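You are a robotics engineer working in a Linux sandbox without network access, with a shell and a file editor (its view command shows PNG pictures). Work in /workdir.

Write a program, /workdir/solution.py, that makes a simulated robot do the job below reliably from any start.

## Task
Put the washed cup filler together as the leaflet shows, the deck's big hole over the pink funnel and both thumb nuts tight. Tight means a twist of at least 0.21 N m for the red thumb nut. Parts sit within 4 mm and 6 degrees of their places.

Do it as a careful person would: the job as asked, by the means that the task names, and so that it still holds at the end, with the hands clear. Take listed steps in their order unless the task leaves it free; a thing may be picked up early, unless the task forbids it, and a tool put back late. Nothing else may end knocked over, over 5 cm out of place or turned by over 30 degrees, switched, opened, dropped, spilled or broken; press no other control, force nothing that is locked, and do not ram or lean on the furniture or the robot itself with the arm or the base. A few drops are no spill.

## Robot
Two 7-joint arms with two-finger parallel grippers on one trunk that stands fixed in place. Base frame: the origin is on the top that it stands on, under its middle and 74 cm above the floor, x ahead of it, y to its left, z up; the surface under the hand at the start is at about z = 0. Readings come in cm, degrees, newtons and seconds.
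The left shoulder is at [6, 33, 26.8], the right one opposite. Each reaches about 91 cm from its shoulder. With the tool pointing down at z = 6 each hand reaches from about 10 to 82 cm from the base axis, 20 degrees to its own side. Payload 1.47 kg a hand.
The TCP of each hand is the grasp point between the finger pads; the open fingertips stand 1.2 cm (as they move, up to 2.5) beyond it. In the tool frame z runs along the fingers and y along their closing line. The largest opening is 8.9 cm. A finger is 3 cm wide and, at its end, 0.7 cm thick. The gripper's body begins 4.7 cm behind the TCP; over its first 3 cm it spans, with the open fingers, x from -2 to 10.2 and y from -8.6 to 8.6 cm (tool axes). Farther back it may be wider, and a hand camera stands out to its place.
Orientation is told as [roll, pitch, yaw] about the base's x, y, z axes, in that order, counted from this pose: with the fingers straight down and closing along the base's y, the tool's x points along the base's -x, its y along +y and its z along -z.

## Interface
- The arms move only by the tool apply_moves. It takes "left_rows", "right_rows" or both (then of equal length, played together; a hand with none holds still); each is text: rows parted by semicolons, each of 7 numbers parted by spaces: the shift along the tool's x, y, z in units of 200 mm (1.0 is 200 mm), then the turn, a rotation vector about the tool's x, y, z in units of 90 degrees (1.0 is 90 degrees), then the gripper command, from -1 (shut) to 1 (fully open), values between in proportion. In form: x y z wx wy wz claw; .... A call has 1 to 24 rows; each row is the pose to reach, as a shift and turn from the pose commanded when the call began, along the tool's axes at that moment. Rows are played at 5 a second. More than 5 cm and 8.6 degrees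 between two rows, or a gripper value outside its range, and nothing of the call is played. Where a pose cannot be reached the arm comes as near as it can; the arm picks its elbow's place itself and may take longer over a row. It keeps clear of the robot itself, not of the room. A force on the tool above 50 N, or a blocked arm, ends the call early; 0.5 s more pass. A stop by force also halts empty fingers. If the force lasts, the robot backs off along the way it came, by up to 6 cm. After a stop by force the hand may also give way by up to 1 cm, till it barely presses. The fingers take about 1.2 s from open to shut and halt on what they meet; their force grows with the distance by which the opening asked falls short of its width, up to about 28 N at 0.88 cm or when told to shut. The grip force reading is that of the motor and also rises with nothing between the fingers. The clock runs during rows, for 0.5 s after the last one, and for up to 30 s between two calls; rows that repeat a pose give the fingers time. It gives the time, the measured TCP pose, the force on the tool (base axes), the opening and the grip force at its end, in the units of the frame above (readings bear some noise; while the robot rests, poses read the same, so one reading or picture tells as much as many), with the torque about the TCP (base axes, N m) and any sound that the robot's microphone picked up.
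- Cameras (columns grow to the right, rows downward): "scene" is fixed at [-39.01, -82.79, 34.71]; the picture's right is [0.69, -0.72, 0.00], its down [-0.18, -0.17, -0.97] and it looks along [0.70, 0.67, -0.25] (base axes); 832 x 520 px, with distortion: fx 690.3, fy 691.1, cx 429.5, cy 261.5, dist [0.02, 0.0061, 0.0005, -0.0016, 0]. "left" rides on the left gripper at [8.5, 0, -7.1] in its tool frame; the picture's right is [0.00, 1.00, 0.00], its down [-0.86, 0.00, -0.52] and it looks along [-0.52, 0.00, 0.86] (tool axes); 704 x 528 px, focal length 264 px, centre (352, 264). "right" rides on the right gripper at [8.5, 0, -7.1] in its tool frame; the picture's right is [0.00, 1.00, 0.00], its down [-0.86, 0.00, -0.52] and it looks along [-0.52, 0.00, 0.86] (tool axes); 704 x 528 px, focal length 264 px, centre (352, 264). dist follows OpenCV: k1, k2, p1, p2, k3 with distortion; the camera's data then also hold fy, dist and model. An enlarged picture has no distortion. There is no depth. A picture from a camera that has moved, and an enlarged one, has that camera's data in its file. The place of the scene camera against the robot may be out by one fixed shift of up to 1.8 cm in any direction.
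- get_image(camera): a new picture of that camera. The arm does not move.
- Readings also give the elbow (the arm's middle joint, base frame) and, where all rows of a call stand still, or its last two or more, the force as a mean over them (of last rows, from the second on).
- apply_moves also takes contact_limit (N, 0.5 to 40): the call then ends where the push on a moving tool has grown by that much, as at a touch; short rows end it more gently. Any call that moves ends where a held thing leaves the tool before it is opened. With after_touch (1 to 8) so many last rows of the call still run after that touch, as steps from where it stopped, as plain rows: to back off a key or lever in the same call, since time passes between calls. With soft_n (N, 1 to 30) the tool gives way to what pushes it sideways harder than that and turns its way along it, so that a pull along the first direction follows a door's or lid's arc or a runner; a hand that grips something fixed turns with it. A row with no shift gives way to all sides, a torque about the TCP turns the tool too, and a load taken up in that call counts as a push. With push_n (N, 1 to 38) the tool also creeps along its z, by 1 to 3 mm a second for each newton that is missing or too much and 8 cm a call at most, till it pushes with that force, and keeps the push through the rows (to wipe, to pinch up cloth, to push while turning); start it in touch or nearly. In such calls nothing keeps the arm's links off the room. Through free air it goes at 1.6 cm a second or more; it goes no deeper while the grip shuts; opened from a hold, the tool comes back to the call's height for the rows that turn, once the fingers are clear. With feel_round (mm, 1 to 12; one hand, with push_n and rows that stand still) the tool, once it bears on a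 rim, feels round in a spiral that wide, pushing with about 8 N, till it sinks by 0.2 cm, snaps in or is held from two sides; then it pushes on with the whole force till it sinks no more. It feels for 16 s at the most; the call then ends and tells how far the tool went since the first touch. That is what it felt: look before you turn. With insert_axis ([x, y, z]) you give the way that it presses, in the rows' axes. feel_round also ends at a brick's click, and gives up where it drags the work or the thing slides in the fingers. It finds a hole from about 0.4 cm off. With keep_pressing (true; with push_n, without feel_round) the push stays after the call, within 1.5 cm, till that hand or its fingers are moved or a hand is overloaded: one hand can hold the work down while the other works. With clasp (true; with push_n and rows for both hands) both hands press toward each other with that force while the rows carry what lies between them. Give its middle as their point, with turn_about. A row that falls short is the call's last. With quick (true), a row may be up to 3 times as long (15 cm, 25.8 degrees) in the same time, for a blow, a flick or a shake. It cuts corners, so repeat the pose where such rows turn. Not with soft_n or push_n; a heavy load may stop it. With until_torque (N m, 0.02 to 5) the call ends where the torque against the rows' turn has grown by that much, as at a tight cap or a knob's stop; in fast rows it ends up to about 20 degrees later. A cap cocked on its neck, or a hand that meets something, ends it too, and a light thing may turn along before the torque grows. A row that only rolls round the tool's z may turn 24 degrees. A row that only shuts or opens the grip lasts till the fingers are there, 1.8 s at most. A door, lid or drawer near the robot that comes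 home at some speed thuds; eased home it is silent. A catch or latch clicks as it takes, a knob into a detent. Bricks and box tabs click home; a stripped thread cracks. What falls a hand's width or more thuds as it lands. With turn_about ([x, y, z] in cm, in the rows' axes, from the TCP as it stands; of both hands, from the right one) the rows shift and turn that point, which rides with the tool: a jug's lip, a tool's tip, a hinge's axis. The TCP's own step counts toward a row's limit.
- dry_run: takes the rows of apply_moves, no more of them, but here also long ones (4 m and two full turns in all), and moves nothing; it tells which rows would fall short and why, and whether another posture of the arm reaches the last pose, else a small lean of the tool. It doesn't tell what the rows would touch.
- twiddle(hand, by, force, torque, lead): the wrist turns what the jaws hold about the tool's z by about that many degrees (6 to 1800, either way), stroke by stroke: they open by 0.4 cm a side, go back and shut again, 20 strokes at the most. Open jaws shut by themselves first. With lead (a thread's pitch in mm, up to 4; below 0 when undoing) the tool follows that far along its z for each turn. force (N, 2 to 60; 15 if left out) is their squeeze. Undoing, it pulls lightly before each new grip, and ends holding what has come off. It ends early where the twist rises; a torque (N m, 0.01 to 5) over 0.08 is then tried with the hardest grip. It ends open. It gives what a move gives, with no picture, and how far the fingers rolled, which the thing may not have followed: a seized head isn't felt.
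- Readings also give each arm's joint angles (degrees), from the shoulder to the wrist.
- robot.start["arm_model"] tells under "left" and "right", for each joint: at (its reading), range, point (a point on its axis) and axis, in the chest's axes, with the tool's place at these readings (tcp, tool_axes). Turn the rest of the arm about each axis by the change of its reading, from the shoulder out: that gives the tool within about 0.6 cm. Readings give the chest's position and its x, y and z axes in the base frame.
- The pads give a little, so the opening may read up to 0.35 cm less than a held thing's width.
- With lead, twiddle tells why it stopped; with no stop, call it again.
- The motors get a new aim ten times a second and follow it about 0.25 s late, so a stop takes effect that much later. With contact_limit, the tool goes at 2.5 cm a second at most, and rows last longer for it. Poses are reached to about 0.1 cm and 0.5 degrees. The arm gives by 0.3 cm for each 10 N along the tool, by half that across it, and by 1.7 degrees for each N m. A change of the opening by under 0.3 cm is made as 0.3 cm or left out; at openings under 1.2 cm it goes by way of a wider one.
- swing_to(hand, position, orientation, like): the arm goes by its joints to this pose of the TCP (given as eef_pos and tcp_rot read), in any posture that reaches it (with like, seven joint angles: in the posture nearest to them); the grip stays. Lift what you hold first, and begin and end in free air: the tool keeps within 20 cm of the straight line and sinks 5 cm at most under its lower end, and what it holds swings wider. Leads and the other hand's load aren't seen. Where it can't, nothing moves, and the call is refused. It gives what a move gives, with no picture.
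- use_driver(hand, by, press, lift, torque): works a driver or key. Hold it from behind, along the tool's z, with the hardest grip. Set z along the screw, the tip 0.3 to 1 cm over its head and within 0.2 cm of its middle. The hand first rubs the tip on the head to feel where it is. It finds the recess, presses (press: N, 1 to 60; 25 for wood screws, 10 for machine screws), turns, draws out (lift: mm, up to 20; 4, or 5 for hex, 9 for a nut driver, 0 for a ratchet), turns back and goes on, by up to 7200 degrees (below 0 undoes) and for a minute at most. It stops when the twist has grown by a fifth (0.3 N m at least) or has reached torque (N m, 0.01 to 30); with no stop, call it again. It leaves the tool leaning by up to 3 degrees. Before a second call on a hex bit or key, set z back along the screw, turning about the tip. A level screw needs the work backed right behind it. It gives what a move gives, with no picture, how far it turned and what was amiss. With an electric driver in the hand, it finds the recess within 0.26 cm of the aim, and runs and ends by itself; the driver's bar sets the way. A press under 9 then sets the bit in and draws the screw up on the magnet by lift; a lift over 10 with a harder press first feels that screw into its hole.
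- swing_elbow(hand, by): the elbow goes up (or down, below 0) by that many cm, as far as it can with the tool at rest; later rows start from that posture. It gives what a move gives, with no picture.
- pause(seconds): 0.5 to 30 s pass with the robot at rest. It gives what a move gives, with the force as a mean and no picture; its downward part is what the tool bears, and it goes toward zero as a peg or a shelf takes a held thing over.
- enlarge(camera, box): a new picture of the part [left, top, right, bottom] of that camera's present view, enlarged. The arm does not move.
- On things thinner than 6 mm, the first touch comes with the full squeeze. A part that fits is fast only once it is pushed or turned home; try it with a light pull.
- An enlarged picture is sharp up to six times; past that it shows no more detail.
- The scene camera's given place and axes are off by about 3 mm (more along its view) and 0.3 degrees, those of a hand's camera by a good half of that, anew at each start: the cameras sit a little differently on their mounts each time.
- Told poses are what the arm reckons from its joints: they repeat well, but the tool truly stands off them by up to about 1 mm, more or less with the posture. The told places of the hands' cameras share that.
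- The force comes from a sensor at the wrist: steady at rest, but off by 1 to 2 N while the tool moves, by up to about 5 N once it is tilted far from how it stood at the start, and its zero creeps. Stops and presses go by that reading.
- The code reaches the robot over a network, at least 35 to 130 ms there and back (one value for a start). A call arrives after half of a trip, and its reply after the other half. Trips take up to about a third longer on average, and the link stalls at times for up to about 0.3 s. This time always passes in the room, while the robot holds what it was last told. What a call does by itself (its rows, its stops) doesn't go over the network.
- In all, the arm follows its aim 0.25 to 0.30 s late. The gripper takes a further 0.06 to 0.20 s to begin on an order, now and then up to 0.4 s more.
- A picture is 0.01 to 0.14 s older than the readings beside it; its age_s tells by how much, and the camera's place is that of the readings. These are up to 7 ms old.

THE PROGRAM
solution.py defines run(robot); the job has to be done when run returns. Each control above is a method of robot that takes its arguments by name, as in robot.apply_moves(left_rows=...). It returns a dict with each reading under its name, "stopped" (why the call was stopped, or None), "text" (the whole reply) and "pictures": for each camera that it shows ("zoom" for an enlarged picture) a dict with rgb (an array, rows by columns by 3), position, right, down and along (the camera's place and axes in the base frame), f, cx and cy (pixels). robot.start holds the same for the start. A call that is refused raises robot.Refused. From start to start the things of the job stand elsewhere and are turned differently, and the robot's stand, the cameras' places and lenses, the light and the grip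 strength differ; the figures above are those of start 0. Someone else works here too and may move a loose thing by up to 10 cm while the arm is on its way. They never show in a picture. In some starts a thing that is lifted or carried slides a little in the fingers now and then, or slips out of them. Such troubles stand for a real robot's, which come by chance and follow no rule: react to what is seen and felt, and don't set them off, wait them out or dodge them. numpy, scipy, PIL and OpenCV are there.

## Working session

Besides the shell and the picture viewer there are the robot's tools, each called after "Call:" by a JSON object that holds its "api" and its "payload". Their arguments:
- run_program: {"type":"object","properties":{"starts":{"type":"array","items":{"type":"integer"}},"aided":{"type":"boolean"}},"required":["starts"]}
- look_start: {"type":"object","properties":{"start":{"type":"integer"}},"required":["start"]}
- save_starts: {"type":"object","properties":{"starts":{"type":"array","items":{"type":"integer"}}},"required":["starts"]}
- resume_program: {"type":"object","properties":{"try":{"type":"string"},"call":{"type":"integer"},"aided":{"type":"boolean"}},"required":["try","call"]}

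Start 0 reads:
time: 0.0
left_eef_pos: [38.94, 4.03, 32.96]
left_tcp_rot: [0.0, 0.0, 0.0]
left_force: [0.0, 0.0, 0.0]
left_wrist_torque: [0.0, 0.0, 0.0]
left_grip_width: 8.88
left_grip_force: 0.1
left_joint angles: [32.5, -8.0, 8.2, 108.9, 1.2, 79.1, -139.6]
left_elbow: [6.51, 31.8, 56.51]
right_eef_pos: [37.77, -26.76, 29.88]
right_tcp_rot: [0.0, -0.1, 0.0]
right_force: [0.0, 0.0, 0.0]
right_wrist_torque: [0.0, 0.0, 0.0]
right_grip_width: 8.88
right_grip_force: 0.1
right_joint angles: [71.6, -46.4, -42.4, 131.6, -29.3, 86.6, -138.8]
right_elbow: [3.51, -51.69, 49.79]
chest position: [0.0, -0.01, 26.79]
chest axes: [[1.0, 0.0004, 0.0], [-0.0004, 1.0, 0.0], [0.0, 0.0, 1.0]]
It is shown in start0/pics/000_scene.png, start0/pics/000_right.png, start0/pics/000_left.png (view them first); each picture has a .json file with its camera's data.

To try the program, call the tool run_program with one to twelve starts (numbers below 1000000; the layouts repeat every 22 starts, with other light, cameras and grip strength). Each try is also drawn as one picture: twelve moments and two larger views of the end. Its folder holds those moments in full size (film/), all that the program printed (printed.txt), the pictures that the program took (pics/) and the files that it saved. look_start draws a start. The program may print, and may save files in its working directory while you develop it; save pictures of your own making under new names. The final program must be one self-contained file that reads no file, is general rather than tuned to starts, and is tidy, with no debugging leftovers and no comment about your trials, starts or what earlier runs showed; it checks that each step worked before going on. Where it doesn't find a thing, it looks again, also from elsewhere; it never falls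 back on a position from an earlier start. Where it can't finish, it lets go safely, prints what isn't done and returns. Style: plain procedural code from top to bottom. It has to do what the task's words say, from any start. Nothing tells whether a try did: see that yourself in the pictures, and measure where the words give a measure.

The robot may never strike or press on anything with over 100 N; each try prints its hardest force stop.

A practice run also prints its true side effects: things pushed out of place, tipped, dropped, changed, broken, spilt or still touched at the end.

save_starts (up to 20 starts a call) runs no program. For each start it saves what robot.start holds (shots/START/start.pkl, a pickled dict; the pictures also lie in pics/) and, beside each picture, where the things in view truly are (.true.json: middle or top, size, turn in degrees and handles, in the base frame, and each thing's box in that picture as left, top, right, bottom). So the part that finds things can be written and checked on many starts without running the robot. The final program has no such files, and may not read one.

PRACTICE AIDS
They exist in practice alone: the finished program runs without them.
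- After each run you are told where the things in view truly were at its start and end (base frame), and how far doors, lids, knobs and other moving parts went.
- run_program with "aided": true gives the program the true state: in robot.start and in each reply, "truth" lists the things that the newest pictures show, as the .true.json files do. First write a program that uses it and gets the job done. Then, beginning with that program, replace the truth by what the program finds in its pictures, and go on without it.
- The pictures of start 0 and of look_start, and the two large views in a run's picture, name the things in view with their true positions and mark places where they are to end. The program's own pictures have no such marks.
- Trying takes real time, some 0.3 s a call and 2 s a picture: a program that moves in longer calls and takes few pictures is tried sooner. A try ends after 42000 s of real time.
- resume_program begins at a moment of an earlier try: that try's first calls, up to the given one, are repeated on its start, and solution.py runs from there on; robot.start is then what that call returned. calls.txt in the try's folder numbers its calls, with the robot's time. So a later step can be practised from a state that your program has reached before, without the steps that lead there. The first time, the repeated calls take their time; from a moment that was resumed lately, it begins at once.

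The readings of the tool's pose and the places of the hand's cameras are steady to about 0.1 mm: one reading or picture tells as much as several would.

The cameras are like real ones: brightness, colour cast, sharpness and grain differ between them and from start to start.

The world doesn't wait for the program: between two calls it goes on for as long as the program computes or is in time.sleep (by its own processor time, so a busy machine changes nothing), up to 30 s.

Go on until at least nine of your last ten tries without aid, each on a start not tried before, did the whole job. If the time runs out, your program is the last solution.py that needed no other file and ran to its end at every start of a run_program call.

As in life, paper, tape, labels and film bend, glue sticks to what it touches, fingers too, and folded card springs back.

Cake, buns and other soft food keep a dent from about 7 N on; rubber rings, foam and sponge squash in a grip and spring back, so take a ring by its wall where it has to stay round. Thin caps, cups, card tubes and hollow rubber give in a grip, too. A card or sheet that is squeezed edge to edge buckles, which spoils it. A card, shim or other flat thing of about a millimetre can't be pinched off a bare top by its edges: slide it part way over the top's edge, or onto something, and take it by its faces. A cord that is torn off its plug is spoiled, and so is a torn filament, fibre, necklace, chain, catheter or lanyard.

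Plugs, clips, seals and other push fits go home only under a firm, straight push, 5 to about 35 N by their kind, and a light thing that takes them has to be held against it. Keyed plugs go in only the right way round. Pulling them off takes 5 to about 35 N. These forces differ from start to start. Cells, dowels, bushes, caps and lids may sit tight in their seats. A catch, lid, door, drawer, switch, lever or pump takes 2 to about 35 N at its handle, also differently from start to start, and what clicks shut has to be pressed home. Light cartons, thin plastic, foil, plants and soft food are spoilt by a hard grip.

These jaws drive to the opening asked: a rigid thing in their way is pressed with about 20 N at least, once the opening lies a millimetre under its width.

```bash
cd /workdir; ls -laR . | head -50; cat start0/pics/*.json; nproc; python3 -c "import numpy, scipy, cv2, PIL; print(numpy.__version__, scipy.__version__, cv2.__version__, PIL.__version__)"
```

```text
.:
total 16
drwxr-xr-x  4 agent agent 4096 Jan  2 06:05 .
drwxr-xr-x 22 root  root  4096 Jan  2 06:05 ..
drwxr-xr-x  2 agent agent 4096 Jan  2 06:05 pics
drwxr-xr-x  3 agent agent 4096 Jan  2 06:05 start0

./pics:
total 8
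drwxr-xr-x 2 agent agent 4096 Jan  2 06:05 .
drwxr-xr-x 4 agent agent 4096 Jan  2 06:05 ..

./start0:
total 12
drwxr-xr-x 3 agent agent 4096 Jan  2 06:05 .
drwxr-xr-x 4 agent agent 4096 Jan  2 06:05 ..
drwxr-xr-x 2 agent agent 4096 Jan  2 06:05 pics

./start0/pics:
total 1668
drwxr-xr-x 2 agent agent   4096 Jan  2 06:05 .
drwxr-xr-x 3 agent agent   4096 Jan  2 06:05 ..
-rw-r--r-- 1 agent agent    192 Jan  1  1970 000_left.json
-rw-r--r-- 1 agent agent 500879 Jan  1  1970 000_left.png
-rw-r--r-- 1 agent agent    195 Jan  1  1970 000_right.json
-rw-r--r-- 1 agent agent 573863 Jan  1  1970 000_right.png
-rw-r--r-- 1 agent agent    273 Jan  1  1970 000_scene.json
-rw-r--r-- 1 agent agent 605566 Jan  1  1970 000_scene.png
{"position": [30.37, 4.06, 40.02], "right": [-0.0014, 1.0, -0.0017], "down": [0.8557, 0.002, 0.5175], "along": [0.5175, -0.0008, -0.8557], "f": 263.5, "cx": 352.0, "cy": 264.0, "age_s": 0.045}{"position": [29.12, -26.77, 36.87], "right": [-0.0008, 1.0, -0.0012], "down": [0.8549, 0.0013, 0.5187], "along": [0.5187, -0.0006, -0.8549], "f": 263.5, "cx": 352.0, "cy": 264.0, "age_s": 0.026}{"position": [-39.01, -82.79, 34.71], "right": [0.6923, -0.7216, 0.0], "down": [-0.1781, -0.1708, -0.9691], "along": [0.6993, 0.6709, -0.2468], "f": 690.3, "cx": 429.5, "cy": 261.5, "fy": 691.1, "dist": [0.02, 0.0061, 0.0005, -0.0016, 0], "model": "radial", "age_s": 0.098}2
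2.3.5 1.16.1 4.12.0 12.3.0
```

View /workdir/start0/pics/000_scene.png

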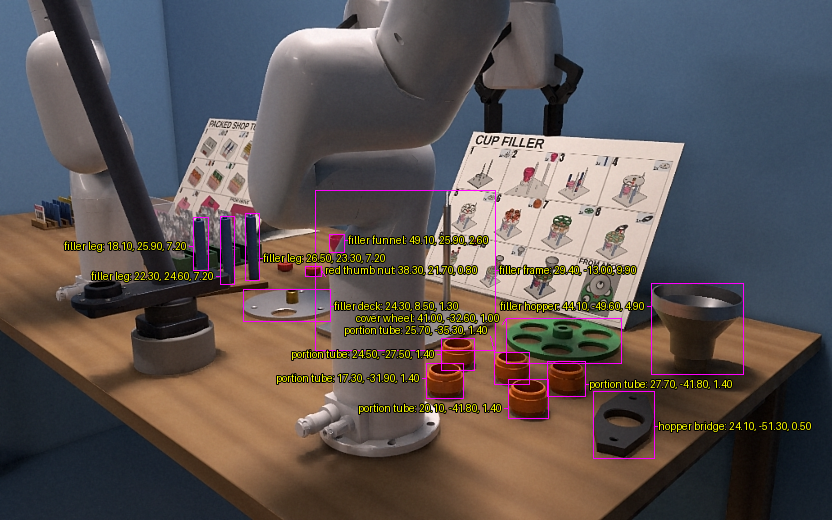

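View /workdir/start0/pics/000_right.png

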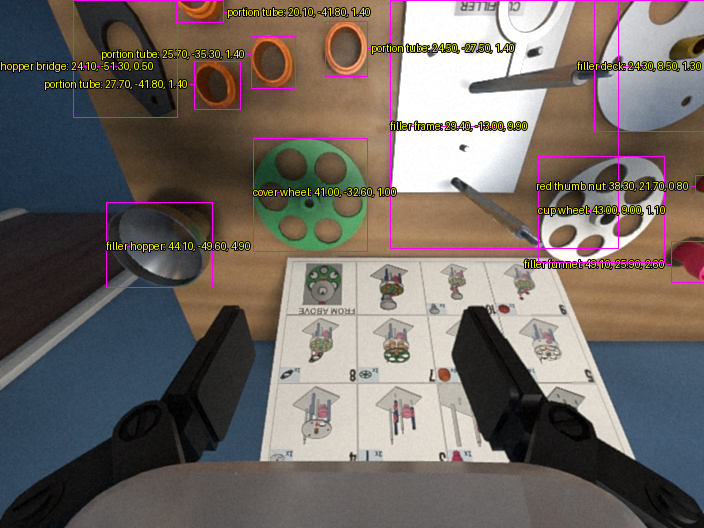

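View /workdir/start0/pics/000_left.png

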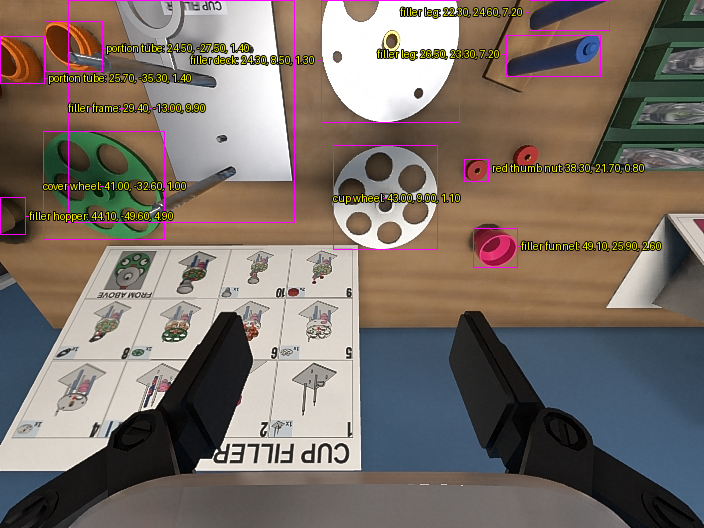

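Call:
{"api": "save_starts", "payload": {"starts": [0,1,2,3,4,5,6,7,8,9,10,11]}}

```text
shots/0: start.pkl, pics/000_scene.true.json, pics/000_right.true.json, pics/000_left.true.json
shots/1: start.pkl, pics/000_scene.true.json, pics/000_right.true.json, pics/000_left.true.json
shots/2: start.pkl, pics/000_scene.true.json, pics/000_right.true.json, pics/000_left.true.json
shots/3: start.pkl, pics/000_scene.true.json, pics/000_right.true.json, pics/000_left.true.json
shots/4: start.pkl, pics/000_scene.true.json, pics/000_right.true.json, pics/000_left.true.json
shots/5: start.pkl, pics/000_scene.true.json, pics/000_right.true.json, pics/000_left.true.json
shots/6: start.pkl, pics/000_scene.true.json, pics/000_right.true.json, pics/000_left.true.json
shots/7: start.pkl, pics/000_scene.true.json, pics/000_right.true.json, pics/000_left.true.json
shots/8: start.pkl, pics/000_scene.true.json, pics/000_right.true.json, pics/000_left.true.json
shots/9: start.pkl, pics/000_scene.true.json, pics/000_right.true.json, pics/000_left.true.json
shots/10: start.pkl, pics/000_scene.true.json, pics/000_right.true.json, pics/000_left.true.json
shots/11: start.pkl, pics/000_scene.true.json, pics/000_right.true.json, pics/000_left.true.json
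```

```bash
cd /workdir; ls -R shots | head -40; cat shots/0/pics/*.true.json; python3 -c "
import pickle
d=pickle.load(open('shots/0/start.pkl','rb'))
for k,v in d.items():
    if k!='pictures': print(k,':',v)
"
```

```text
shots:
0
1
10
11
2
3
4
5
6
7
8
9

shots/0:
pics
start.pkl

shots/0/pics:
000_left.json
000_left.png
000_left.true.json
000_right.json
000_right.png
000_right.true.json
000_scene.json
000_scene.png
000_scene.true.json

shots/1:
pics
start.pkl

shots/1/pics:
000_left.json
000_left.png
000_left.true.json
000_right.json
000_right.png
000_right.true.json
{"time_s": 0.0, "things": [{"name": "filler frame", "centre": [29.4, -13.0, 9.9], "size": [17.0, 20.8, 19.7], "yaw": -90.0, "tilt": 0, "foot_top_z": [0.0, 19.7], "box": [68, 0, 294, 222]}, {"name": "filler funnel", "centre": [49.1, 25.9, 2.6], "size": [5.4, 5.1, 5.2], "yaw": -72.0, "tilt": 0, "foot_top_z": [0.0, 5.2], "box": [473, 228, 517, 267]}, {"name": "filler leg", "centre": [18.1, 25.9, 7.2], "size": [1.8, 1.8, 12.0], "yaw": -107.0, "tilt": 0, "foot_top_z": [1.2, 13.2]}, {"name": "filler leg", "centre": [22.3, 24.6, 7.2], "size": [1.8, 1.8, 12.0], "yaw": -107.0, "tilt": 0, "foot_top_z": [1.2, 13.2], "box": [529, 0, 609, 30]}, {"name": "filler leg", "centre": [26.5, 23.3, 7.2], "size": [1.8, 1.8, 12.0], "yaw": -107.0, "tilt": 0, "foot_top_z": [1.2, 13.2], "box": [506, 35, 600, 76]}, {"name": "filler deck", "centre": [24.3, 8.5, 1.3], "size": [15.8, 15.8, 2.6], "yaw": -50.0, "tilt": 0, "foot_top_z": [0.0, 2.6], "box": [321, 0, 459, 122]}, {"name": "cup wheel", "centre": [43.0, 9.0, 1.1], "size": [15.8, 15.8, 2.1], "yaw": -78.0, "tilt": 0, "foot_top_z": [0.0, 2.1], "box": [333, 145, 437, 249]}, {"name": "portion tube", "centre": [17.3, -31.9, 1.4], "size": [4.3, 4.1, 2.9], "yaw": -117.0, "tilt": 0, "foot_top_z":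 [0.0, 2.9]}, {"name": "portion tube", "centre": [20.1, -41.8, 1.4], "size": [4.3, 4.1, 2.9], "yaw": -96.0, "tilt": 0, "foot_top_z": [0.0, 2.9]}, {"name": "portion tube", "centre": [24.5, -27.5, 1.4], "size": [4.3, 4.1, 2.9], "yaw": -82.0, "tilt": 0, "foot_top_z": [0.0, 2.9], "box": [45, 21, 102, 71]}, {"name": "portion tube", "centre": [25.7, -35.3, 1.4], "size": [4.3, 4.1, 2.9], "yaw": -95.0, "tilt": 0, "foot_top_z": [0.0, 2.9], "box": [0, 36, 44, 83]}, {"name": "portion tube", "centre": [27.7, -41.8, 1.4], "size": [4.3, 4.1, 2.9], "yaw": -90.0, "tilt": 0, "foot_top_z": [0.0, 2.9]}, {"name": "cover wheel", "centre": [41.0, -32.6, 1.0], "size": [15.8, 15.8, 2.0], "yaw": -65.0, "tilt": 0, "foot_top_z": [0.0, 2.0], "box": [43, 131, 164, 239]}, {"name": "hopper bridge", "centre": [24.1, -51.3, 0.5], "size": [5.6, 13.2, 1.0], "yaw": -72.0, "tilt": 0, "foot_top_z": [0.0, 1.0]}, {"name": "filler hopper", "centre": [44.1, -49.6, 4.9], "size": [10.6, 10.1, 9.8], "yaw": -94.0, "tilt": 0, "foot_top_z": [0.0, 9.8], "box": [0, 197, 25, 234]}, {"name": "red thumb nut", "centre": [38.3, 21.7, 0.8], "size": [2.9, 2.8, 1.5], "yaw": 92.0, "tilt": 0, "foot_top_z": [0.0, 1.5], "box": [464, 159, 488, 181]}]}{"time_s": 0.0, "things": [{"name": "filler frame", "centre": [29.4, -13.0, 9.9], "size": [17.0, 20.8, 19.7], "yaw": -90.0, "tilt": 0, "foot_top_z": [0.0, 19.7], "box": [390, 0, 618, 248]}, {"name": "filler funnel", "centre": [49.1, 25.9, 2.6], "size": [5.4, 5.1, 5.2], "yaw": -72.0, "tilt": 0, "foot_top_z": [0.0, 5.2], "box": [671, 241, 704, 282]}, {"name": "filler leg", "centre": [18.1, 25.9, 7.2], "size": [1.8, 1.8, 12.0], "yaw": -107.0, "tilt": 0, "foot_top_z": [1.2, 13.2]}, {"name": "filler leg", "centre": [22.3, 24.6, 7.2], "size": [1.8, 1.8, 12.0], "yaw": -107.0, "tilt": 0, "foot_top_z":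 [1.2, 13.2]}, {"name": "filler leg", "centre": [26.5, 23.3, 7.2], "size": [1.8, 1.8, 12.0], "yaw": -107.0, "tilt": 0, "foot_top_z": [1.2, 13.2]}, {"name": "filler deck", "centre": [24.3, 8.5, 1.3], "size": [15.8, 15.8, 2.6], "yaw": -50.0, "tilt": 0, "foot_top_z": [0.0, 2.6], "box": [594, 0, 704, 131]}, {"name": "cup wheel", "centre": [43.0, 9.0, 1.1], "size": [15.8, 15.8, 2.1], "yaw": -78.0, "tilt": 0, "foot_top_z": [0.0, 2.1], "box": [538, 156, 664, 262]}, {"name": "portion tube", "centre": [17.3, -31.9, 1.4], "size": [4.3, 4.1, 2.9], "yaw": -117.0, "tilt": 0, "foot_top_z": [0.0, 2.9]}, {"name": "portion tube", "centre": [20.1, -41.8, 1.4], "size": [4.3, 4.1, 2.9], "yaw": -96.0, "tilt": 0, "foot_top_z": [0.0, 2.9], "box": [176, 0, 223, 22]}, {"name": "portion tube", "centre": [24.5, -27.5, 1.4], "size": [4.3, 4.1, 2.9], "yaw": -82.0, "tilt": 0, "foot_top_z": [0.0, 2.9], "box": [325, 21, 367, 76]}, {"name": "portion tube", "centre": [25.7, -35.3, 1.4], "size": [4.3, 4.1, 2.9], "yaw": -95.0, "tilt": 0, "foot_top_z": [0.0, 2.9], "box": [251, 36, 295, 88]}, {"name": "portion tube", "centre": [27.7, -41.8, 1.4], "size": [4.3, 4.1, 2.9], "yaw": -90.0, "tilt": 0, "foot_top_z": [0.0, 2.9], "box": [194, 61, 240, 109]}, {"name": "cover wheel", "centre": [41.0, -32.6, 1.0], "size": [15.8, 15.8, 2.0], "yaw": -65.0, "tilt": 0, "foot_top_z": [0.0, 2.0], "box": [253, 138, 367, 251]}, {"name": "hopper bridge", "centre": [24.1, -51.3, 0.5], "size": [5.6, 13.2, 1.0], "yaw": -72.0, "tilt": 0, "foot_top_z": [0.0, 1.0], "box": [73, 0, 177, 117]}, {"name": "filler hopper", "centre": [44.1, -49.6, 4.9], "size": [10.6, 10.1, 9.8], "yaw": -94.0, "tilt": 0, "foot_top_z": [0.0, 9.8], "box": [106, 202, 212, 287]}, {"name": "red thumb nut", "centre": [38.3, 21.7, 0.8], "size": [2.9, 2.8, 1.5], "yaw":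 92.0, "tilt": 0, "foot_top_z": [0.0, 1.5], "box": [695, 175, 704, 193]}]}{"time_s": 0.0, "things": [{"name": "filler frame", "centre": [29.4, -13.0, 9.9], "size": [17.0, 20.8, 19.7], "yaw": -90.0, "tilt": 0, "foot_top_z": [0.0, 19.7], "box": [315, 190, 495, 350]}, {"name": "filler funnel", "centre": [49.1, 25.9, 2.6], "size": [5.4, 5.1, 5.2], "yaw": -72.0, "tilt": 0, "foot_top_z": [0.0, 5.2], "box": [329, 234, 344, 252]}, {"name": "filler leg", "centre": [18.1, 25.9, 7.2], "size": [1.8, 1.8, 12.0], "yaw": -107.0, "tilt": 0, "foot_top_z": [1.2, 13.2], "box": [193, 217, 208, 270]}, {"name": "filler leg", "centre": [22.3, 24.6, 7.2], "size": [1.8, 1.8, 12.0], "yaw": -107.0, "tilt": 0, "foot_top_z": [1.2, 13.2], "box": [220, 216, 234, 284]}, {"name": "filler leg", "centre": [26.5, 23.3, 7.2], "size": [1.8, 1.8, 12.0], "yaw": -107.0, "tilt": 0, "foot_top_z": [1.2, 13.2], "box": [245, 213, 259, 280]}, {"name": "filler deck", "centre": [24.3, 8.5, 1.3], "size": [15.8, 15.8, 2.6], "yaw": -50.0, "tilt": 0, "foot_top_z": [0.0, 2.6], "box": [243, 289, 330, 321]}, {"name": "cup wheel", "centre": [43.0, 9.0, 1.1], "size": [15.8, 15.8, 2.1], "yaw": -78.0, "tilt": 0, "foot_top_z": [0.0, 2.1]}, {"name": "portion tube", "centre": [17.3, -31.9, 1.4], "size": [4.3, 4.1, 2.9], "yaw": -117.0, "tilt": 0, "foot_top_z": [0.0, 2.9], "box": [426, 363, 463, 398]}, {"name": "portion tube", "centre": [20.1, -41.8, 1.4], "size": [4.3, 4.1, 2.9], "yaw": -96.0, "tilt": 0, "foot_top_z": [0.0, 2.9], "box": [508, 379, 548, 418]}, {"name": "portion tube", "centre": [24.5, -27.5, 1.4], "size": [4.3, 4.1, 2.9], "yaw": -82.0, "tilt": 0, "foot_top_z": [0.0, 2.9], "box": [441, 338, 474, 370]}, {"name": "portion tube", "centre": [25.7, -35.3, 1.4], "size": [4.3, 4.1, 2.9], "yaw": -95.0, "tilt": 0, "foot_top_z":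 [0.0, 2.9], "box": [494, 352, 529, 384]}, {"name": "portion tube", "centre": [27.7, -41.8, 1.4], "size": [4.3, 4.1, 2.9], "yaw": -90.0, "tilt": 0, "foot_top_z": [0.0, 2.9], "box": [547, 361, 585, 396]}, {"name": "cover wheel", "centre": [41.0, -32.6, 1.0], "size": [15.8, 15.8, 2.0], "yaw": -65.0, "tilt": 0, "foot_top_z": [0.0, 2.0], "box": [506, 318, 621, 363]}, {"name": "hopper bridge", "centre": [24.1, -51.3, 0.5], "size": [5.6, 13.2, 1.0], "yaw": -72.0, "tilt": 0, "foot_top_z": [0.0, 1.0], "box": [593, 391, 654, 458]}, {"name": "filler hopper", "centre": [44.1, -49.6, 4.9], "size": [10.6, 10.1, 9.8], "yaw": -94.0, "tilt": 0, "foot_top_z": [0.0, 9.8], "box": [651, 283, 743, 374]}, {"name": "red thumb nut", "centre": [38.3, 21.7, 0.8], "size": [2.9, 2.8, 1.5], "yaw": 92.0, "tilt": 0, "foot_top_z": [0.0, 1.5], "box": [305, 266, 321, 276]}]}stopped : None
text : time: 0.0
left_eef_pos: [38.94, 4.03, 32.96]
left_tcp_rot: [0.0, 0.0, 0.0]
left_force: [0.0, 0.0, 0.0]
left_wrist_torque: [0.0, 0.0, 0.0]
left_grip_width: 8.88
left_grip_force: 0.1
left_joint angles: [32.5, -8.0, 8.2, 108.9, 1.2, 79.1, -139.6]
left_elbow: [6.51, 31.8, 56.51]
right_eef_pos: [37.77, -26.76, 29.88]
right_tcp_rot: [0.0, -0.1, 0.0]
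right_force: [0.0, 0.0, 0.0]
right_wrist_torque: [0.0, 0.0, 0.0]
right_grip_width: 8.88
right_grip_force: 0.1
right_joint angles: [71.6, -46.4, -42.4, 131.6, -29.3, 86.6, -138.8]
right_elbow: [3.51, -51.69, 49.79]
chest position: [0.0, -0.01, 26.79]
chest axes: [[1.0, 0.0004, 0.0], [-0.0004, 1.0, 0.0], [0.0, 0.0, 1.0]]
time : 0.0
left_eef_pos : [38.94, 4.03, 32.96]
left_tcp_rot : [0.0, 0.0, 0.0]
left_force : [0.0, 0.0, 0.0]
left_wrist_torque : [0.0, 0.0, 0.0]
left_grip_width : 8.88
left_grip_force : 0.1
left_joint angles : [32.5, -8.0, 8.2, 108.9, 1.2, 79.1, -139.6]
left_elbow : [6.51, 31.8, 56.51]
right_eef_pos : [37.77, -26.76, 29.88]
right_tcp_rot : [0.0, -0.1, 0.0]
right_force : [0.0, 0.0, 0.0]
right_wrist_torque : [0.0, 0.0, 0.0]
right_grip_width : 8.88
right_grip_force : 0.1
right_joint angles : [71.6, -46.4, -42.4, 131.6, -29.3, 86.6, -138.8]
right_elbow : [3.51, -51.69, 49.79]
chest position : [0.0, -0.01, 26.79]
chest axes : [[1.0, 0.0004, 0.0], [-0.0004, 1.0, 0.0], [0.0, 0.0, 1.0]]
arm_model : {'left': {'at': [32.49, -7.99, 8.16, 108.85, 1.18, 79.05, -139.63], 'range': [[-175.0, 175.0], [-116.0, 118.0], [-175.0, 175.0], [-3.0, 181.0], [-175.0, 175.0], [-95.0, 178.0], [-175.0, 175.0]], 'point': [[6.0, 33.0, 0.0], [6.0, 33.0, 0.0], [2.57, 35.19, 29.02], [6.51, 31.79, 29.74], [33.15, 8.95, 30.85], [33.15, 8.95, 30.85], [38.94, 4.02, 21.15]], 'axis': [[0.0, 0.0, -1.0], [0.5371, 0.8435, 0.0], [0.1172, -0.0746, -0.9903], [0.6503, 0.7594, 0.0197], [-0.7482, 0.6357, 0.1898], [0.6474, 0.7621, -0.0006], [0.0003, 0.0005, 1.0]], 'slides': [False, False, False, False, False, False, False], 'tcp': [38.94, 4.02, 6.17], 'tool_axes': [[-1.0, -0.0005, 0.0003], [-0.0005, 1.0, -0.0005], [-0.0003, -0.0005, -1.0]]}, 'right': {'at': [71.58, -46.37, -42.43, 131.62, -29.33, 86.57, -138.78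], 'range': [[-175.0, 175.0], [-116.0, 118.0], [-175.0, 175.0], [-3.0, 181.0], [-175.0, 175.0], [-95.0, 178.0], [-175.0, 175.0]], 'point': [[6.0, -33.0, 0.0], [6.0, -33.0, 0.0], [-0.7, -53.12, 20.22], [3.5, -51.71, 23.02], [32.01, -31.76, 27.76], [32.01, -31.76, 27.76], [37.74, -26.75, 18.06]], 'axis': [[0.0, 0.0, 1.0], [-0.9487, 0.316, 0.0], [-0.2288, -0.6868, 0.6899], [-0.5532, 0.6749, 0.4884], [0.7508, 0.6579, -0.0588], [-0.6591, 0.7521, -0.0007], [0.0012, 0.0001, -1.0]], 'slides': [False, False, False, False, False, False, False], 'tcp': [37.76, -26.75, 3.08], 'tool_axes': [[-1.0, -0.0001, -0.0012], [-0.0001, 1.0, 0.0001], [0.0012, 0.0001, -1.0]]}}
```

```bash
cd /workdir; cat > solution.py <<'EOF'
import numpy as np, cv2
from PIL import Image
def run(robot):
    print({k:(v if k!='pictures' else list(v)) for k,v in robot.start.items() if k not in('text','arm_model')})
    print([m for m in dir(robot) if not m.startswith('_')])
    for i,box in enumerate([[420,125,690,330],[455,140,575,215],[560,145,690,225],[440,190,570,265],[550,200,680,280],[430,240,560,315],[540,250,670,330]]):
        r=robot.enlarge(camera='scene',box=box)
        p=r['pictures']['zoom']
        print({k:(v if k!='rgb' else v.shape) for k,v in p.items()})
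    print(r['text'])
EOF
```

```text
(no output)
```

Call:
{"api": "run_program", "payload": {"starts": [0], "aided": true}}

```text
start 0: the program ran to its end; ended at 1 s after 7 calls; force stops 0; side effects: none; picture: runs/002_start0/film.png
truly, at the start (base frame, cm): filler frame middle [29.4, -13.0, 9.9], turned -90.0 degrees; filler funnel middle [49.1, 25.9, 2.6], turned -72.0 degrees; filler leg middle [18.1, 25.9, 7.2], turned -107.0 degrees; filler leg middle [22.3, 24.6, 7.2], turned -107.0 degrees; filler leg middle [26.5, 23.3, 7.2], turned -107.0 degrees; filler deck middle [24.3, 8.5, 1.3], turned -50.0 degrees; cup wheel middle [43.0, 9.0, 1.1], turned -78.0 degrees; portion tube middle [17.3, -31.9, 1.4], turned -117.0 degrees; portion tube middle [20.1, -41.8, 1.4], turned -96.0 degrees; portion tube middle [24.5, -27.5, 1.4], turned -82.0 degrees; portion tube middle [25.7, -35.3, 1.4], turned -95.0 degrees; portion tube middle [27.7, -41.8, 1.4], turned -90.0 degrees; cover wheel middle [41.0, -32.6, 1.0], turned -65.0 degrees; hopper bridge middle [24.1, -51.3, 0.5], turned -72.0 degrees; filler hopper middle [44.1, -49.6, 4.9], turned -94.0 degrees; red thumb nut middle [38.3, 21.7, 0.8], turned 92.0 degrees
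truly, at the end (base frame, cm): filler frame middle [29.4, -13.0, 9.9], turned -90.0 degrees; filler funnel middle [49.1, 25.9, 2.6], turned -72.0 degrees; filler leg middle [18.1, 25.9, 7.2], turned -107.0 degrees; filler leg middle [22.3, 24.6, 7.2], turned -107.0 degrees; filler leg middle [26.5, 23.3, 7.2], turned -107.0 degrees; filler deck middle [24.3, 8.5, 1.3], turned -50.0 degrees; cup wheel middle [43.0, 9.0, 1.1], turned -78.0 degrees; portion tube middle [17.3, -31.9, 1.4], turned -117.0 degrees; portion tube middle [20.1, -41.8, 1.4], turned -96.0 degrees; portion tube middle [24.5, -27.5, 1.4], turned -82.0 degrees; portion tube middle [25.7, -35.3, 1.4], turned -95.0 degrees; portion tube middle [27.7, -41.8, 1.4], turned -90.0 degrees; cover wheel middle [41.0, -32.6, 1.0], turned -65.0 degrees; hopper bridge middle [24.1, -51.3, 0.5], turned -72.0 degrees; filler hopper middle [44.1, -49.6, 4.9], turned -94.0 degrees; red thumb nut middle [38.3, 21.7, 0.8], turned 92.0 degrees
 2.9], 'yaw': -90.0, 'tilt': 0, 'foot_top_z': [0.0, 2.9]}, {'name': 'cover wheel', 'centre': [41.0, -32.6, 1.0], 'size': [15.8, 15.8, 2.0], 'yaw': -65.0, 'tilt': 0, 'foot_top_z': [0.0, 2.0]}, {'name': 'hopper bridge', 'centre': [24.1, -51.3, 0.5], 'size': [5.6, 13.2, 1.0], 'yaw': -72.0, 'tilt': 0, 'foot_top_z': [0.0, 1.0]}, {'name': 'filler hopper', 'centre': [44.1, -49.6, 4.9], 'size': [10.6, 10.1, 9.8], 'yaw': -94.0, 'tilt': 0, 'foot_top_z': [0.0, 9.8]}, {'name': 'red thumb nut', 'centre': [38.3, 21.7, 0.8], 'size': [2.9, 2.8, 1.5], 'yaw': 92.0, 'tilt': 0, 'foot_top_z': [0.0, 1.5]}], 'pictures': ['scene', 'right', 'left']}
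['Refused', 'start']
{'position': array([-39.01, -82.79,  34.71]), 'right': array([ 0.6923, -0.7216,  0.    ]), 'down': array([-0.1781, -0.1708, -0.9691]), 'along': array([ 0.6993,  0.6709, -0.2468]), 'f': 1748.5, 'cx': 98.3, 'cy': 345.0, 'age_s': 0.111, 'rgb': (518, 832, 3)}
{'position': array([-39.01, -82.79,  34.71]), 'right': array([ 0.6923, -0.7216,  0.    ]), 'down': array([-0.1781, -0.1708, -0.9691]), 'along': array([ 0.6993,  0.6709, -0.2468]), 'f': 4774.5, 'cx': -175.5, 'cy': 839.4, 'age_s': 0.088, 'rgb': (518, 832, 3)}
{'position': array([-39.01, -82.79,  34.71]), 'right': array([ 0.6923, -0.7216,  0.    ]), 'down': array([-0.1781, -0.1708, -0.9691]), 'along': array([ 0.6993,  0.6709, -0.2468]), 'f': 4427.7, 'cx': -837.4, 'cy': 749.0, 'age_s': 0.054, 'rgb': (518, 832, 3)}
{'position': array([-39.01, -82.79,  34.71]), 'right': array([ 0.6923, -0.7216,  0.    ]), 'down': array([-0.1781, -0.1708, -0.9691]), 'along': array([ 0.6993,  0.6709, -0.2468]), 'f': 4416.6, 'cx': -67.1, 'cy': 476.4, 'age_s': 0.098, 'rgb': (518, 832, 3)}
{'position': array([-39.01, -82.79,  34.71]), 'right': array([ 0.6923, -0.7216,  0.    ]), 'down': array([-0.1781, -0.1708, -0.9691]), 'along': array([ 0.6993,  0.6709, -0.2468]), 'f': 4427.7, 'cx': -773.4, 'cy': 397.0, 'age_s': 0.111, 'rgb': (518, 832, 3)}
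{'position': array([-39.01, -82.79,  34.71]), 'right': array([ 0.6923, -0.7216,  0.    ]), 'down': array([-0.1781, -0.1708, -0.9691]), 'along': array([ 0.6993,  0.6709, -0.2468]), 'f': 4416.6, 'cx': -3.2, 'cy': 156.9, 'age_s': 0.078, 'rgb': (518, 832, 3)}
{'position': array([-39.01, -82.79,  34.71]), 'right': array([ 0.6923, -0.7216,  0.    ]), 'down': array([-0.1781, -0.1708, -0.9691]), 'along': array([ 0.6993,  0.6709, -0.2468]), 'f': 4424.9, 'cx': -708.4, 'cy': 76.8, 'age_s': 0.101, 'rgb': (518, 832, 3)}
6.41 times; it has an f, cx and cy of its own
```

```bash
cd /workdir; ls -R runs/002_start0; cat runs/002_start0/calls.txt
```

```text
runs/002_start0:
calls.txt
film
film.png
pics
printed.txt
solution.py

runs/002_start0/film:
00_0s.png
01_0s.png
02_0s.png
03_0s.png
04_0s.png
05_0s.png
06_1s.png
07_1s.png
08_1s.png
09_1s.png
10_1s.png
11_1s.png

runs/002_start0/pics:
000_left.json
000_left.png
000_right.json
000_right.png
000_scene.json
000_scene.png
001_zoom.json
001_zoom.png
002_zoom.json
002_zoom.png
003_zoom.json
003_zoom.png
004_zoom.json
004_zoom.png
005_zoom.json
005_zoom.png
006_zoom.json
006_zoom.png
007_zoom.json
007_zoom.png
1 0.1 s enlarge
2 0.2 s enlarge
3 0.3 s enlarge
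4 0.4 s enlarge
5 0.5 s enlarge
6 0.6 s enlarge
7 0.7 s enlarge
```

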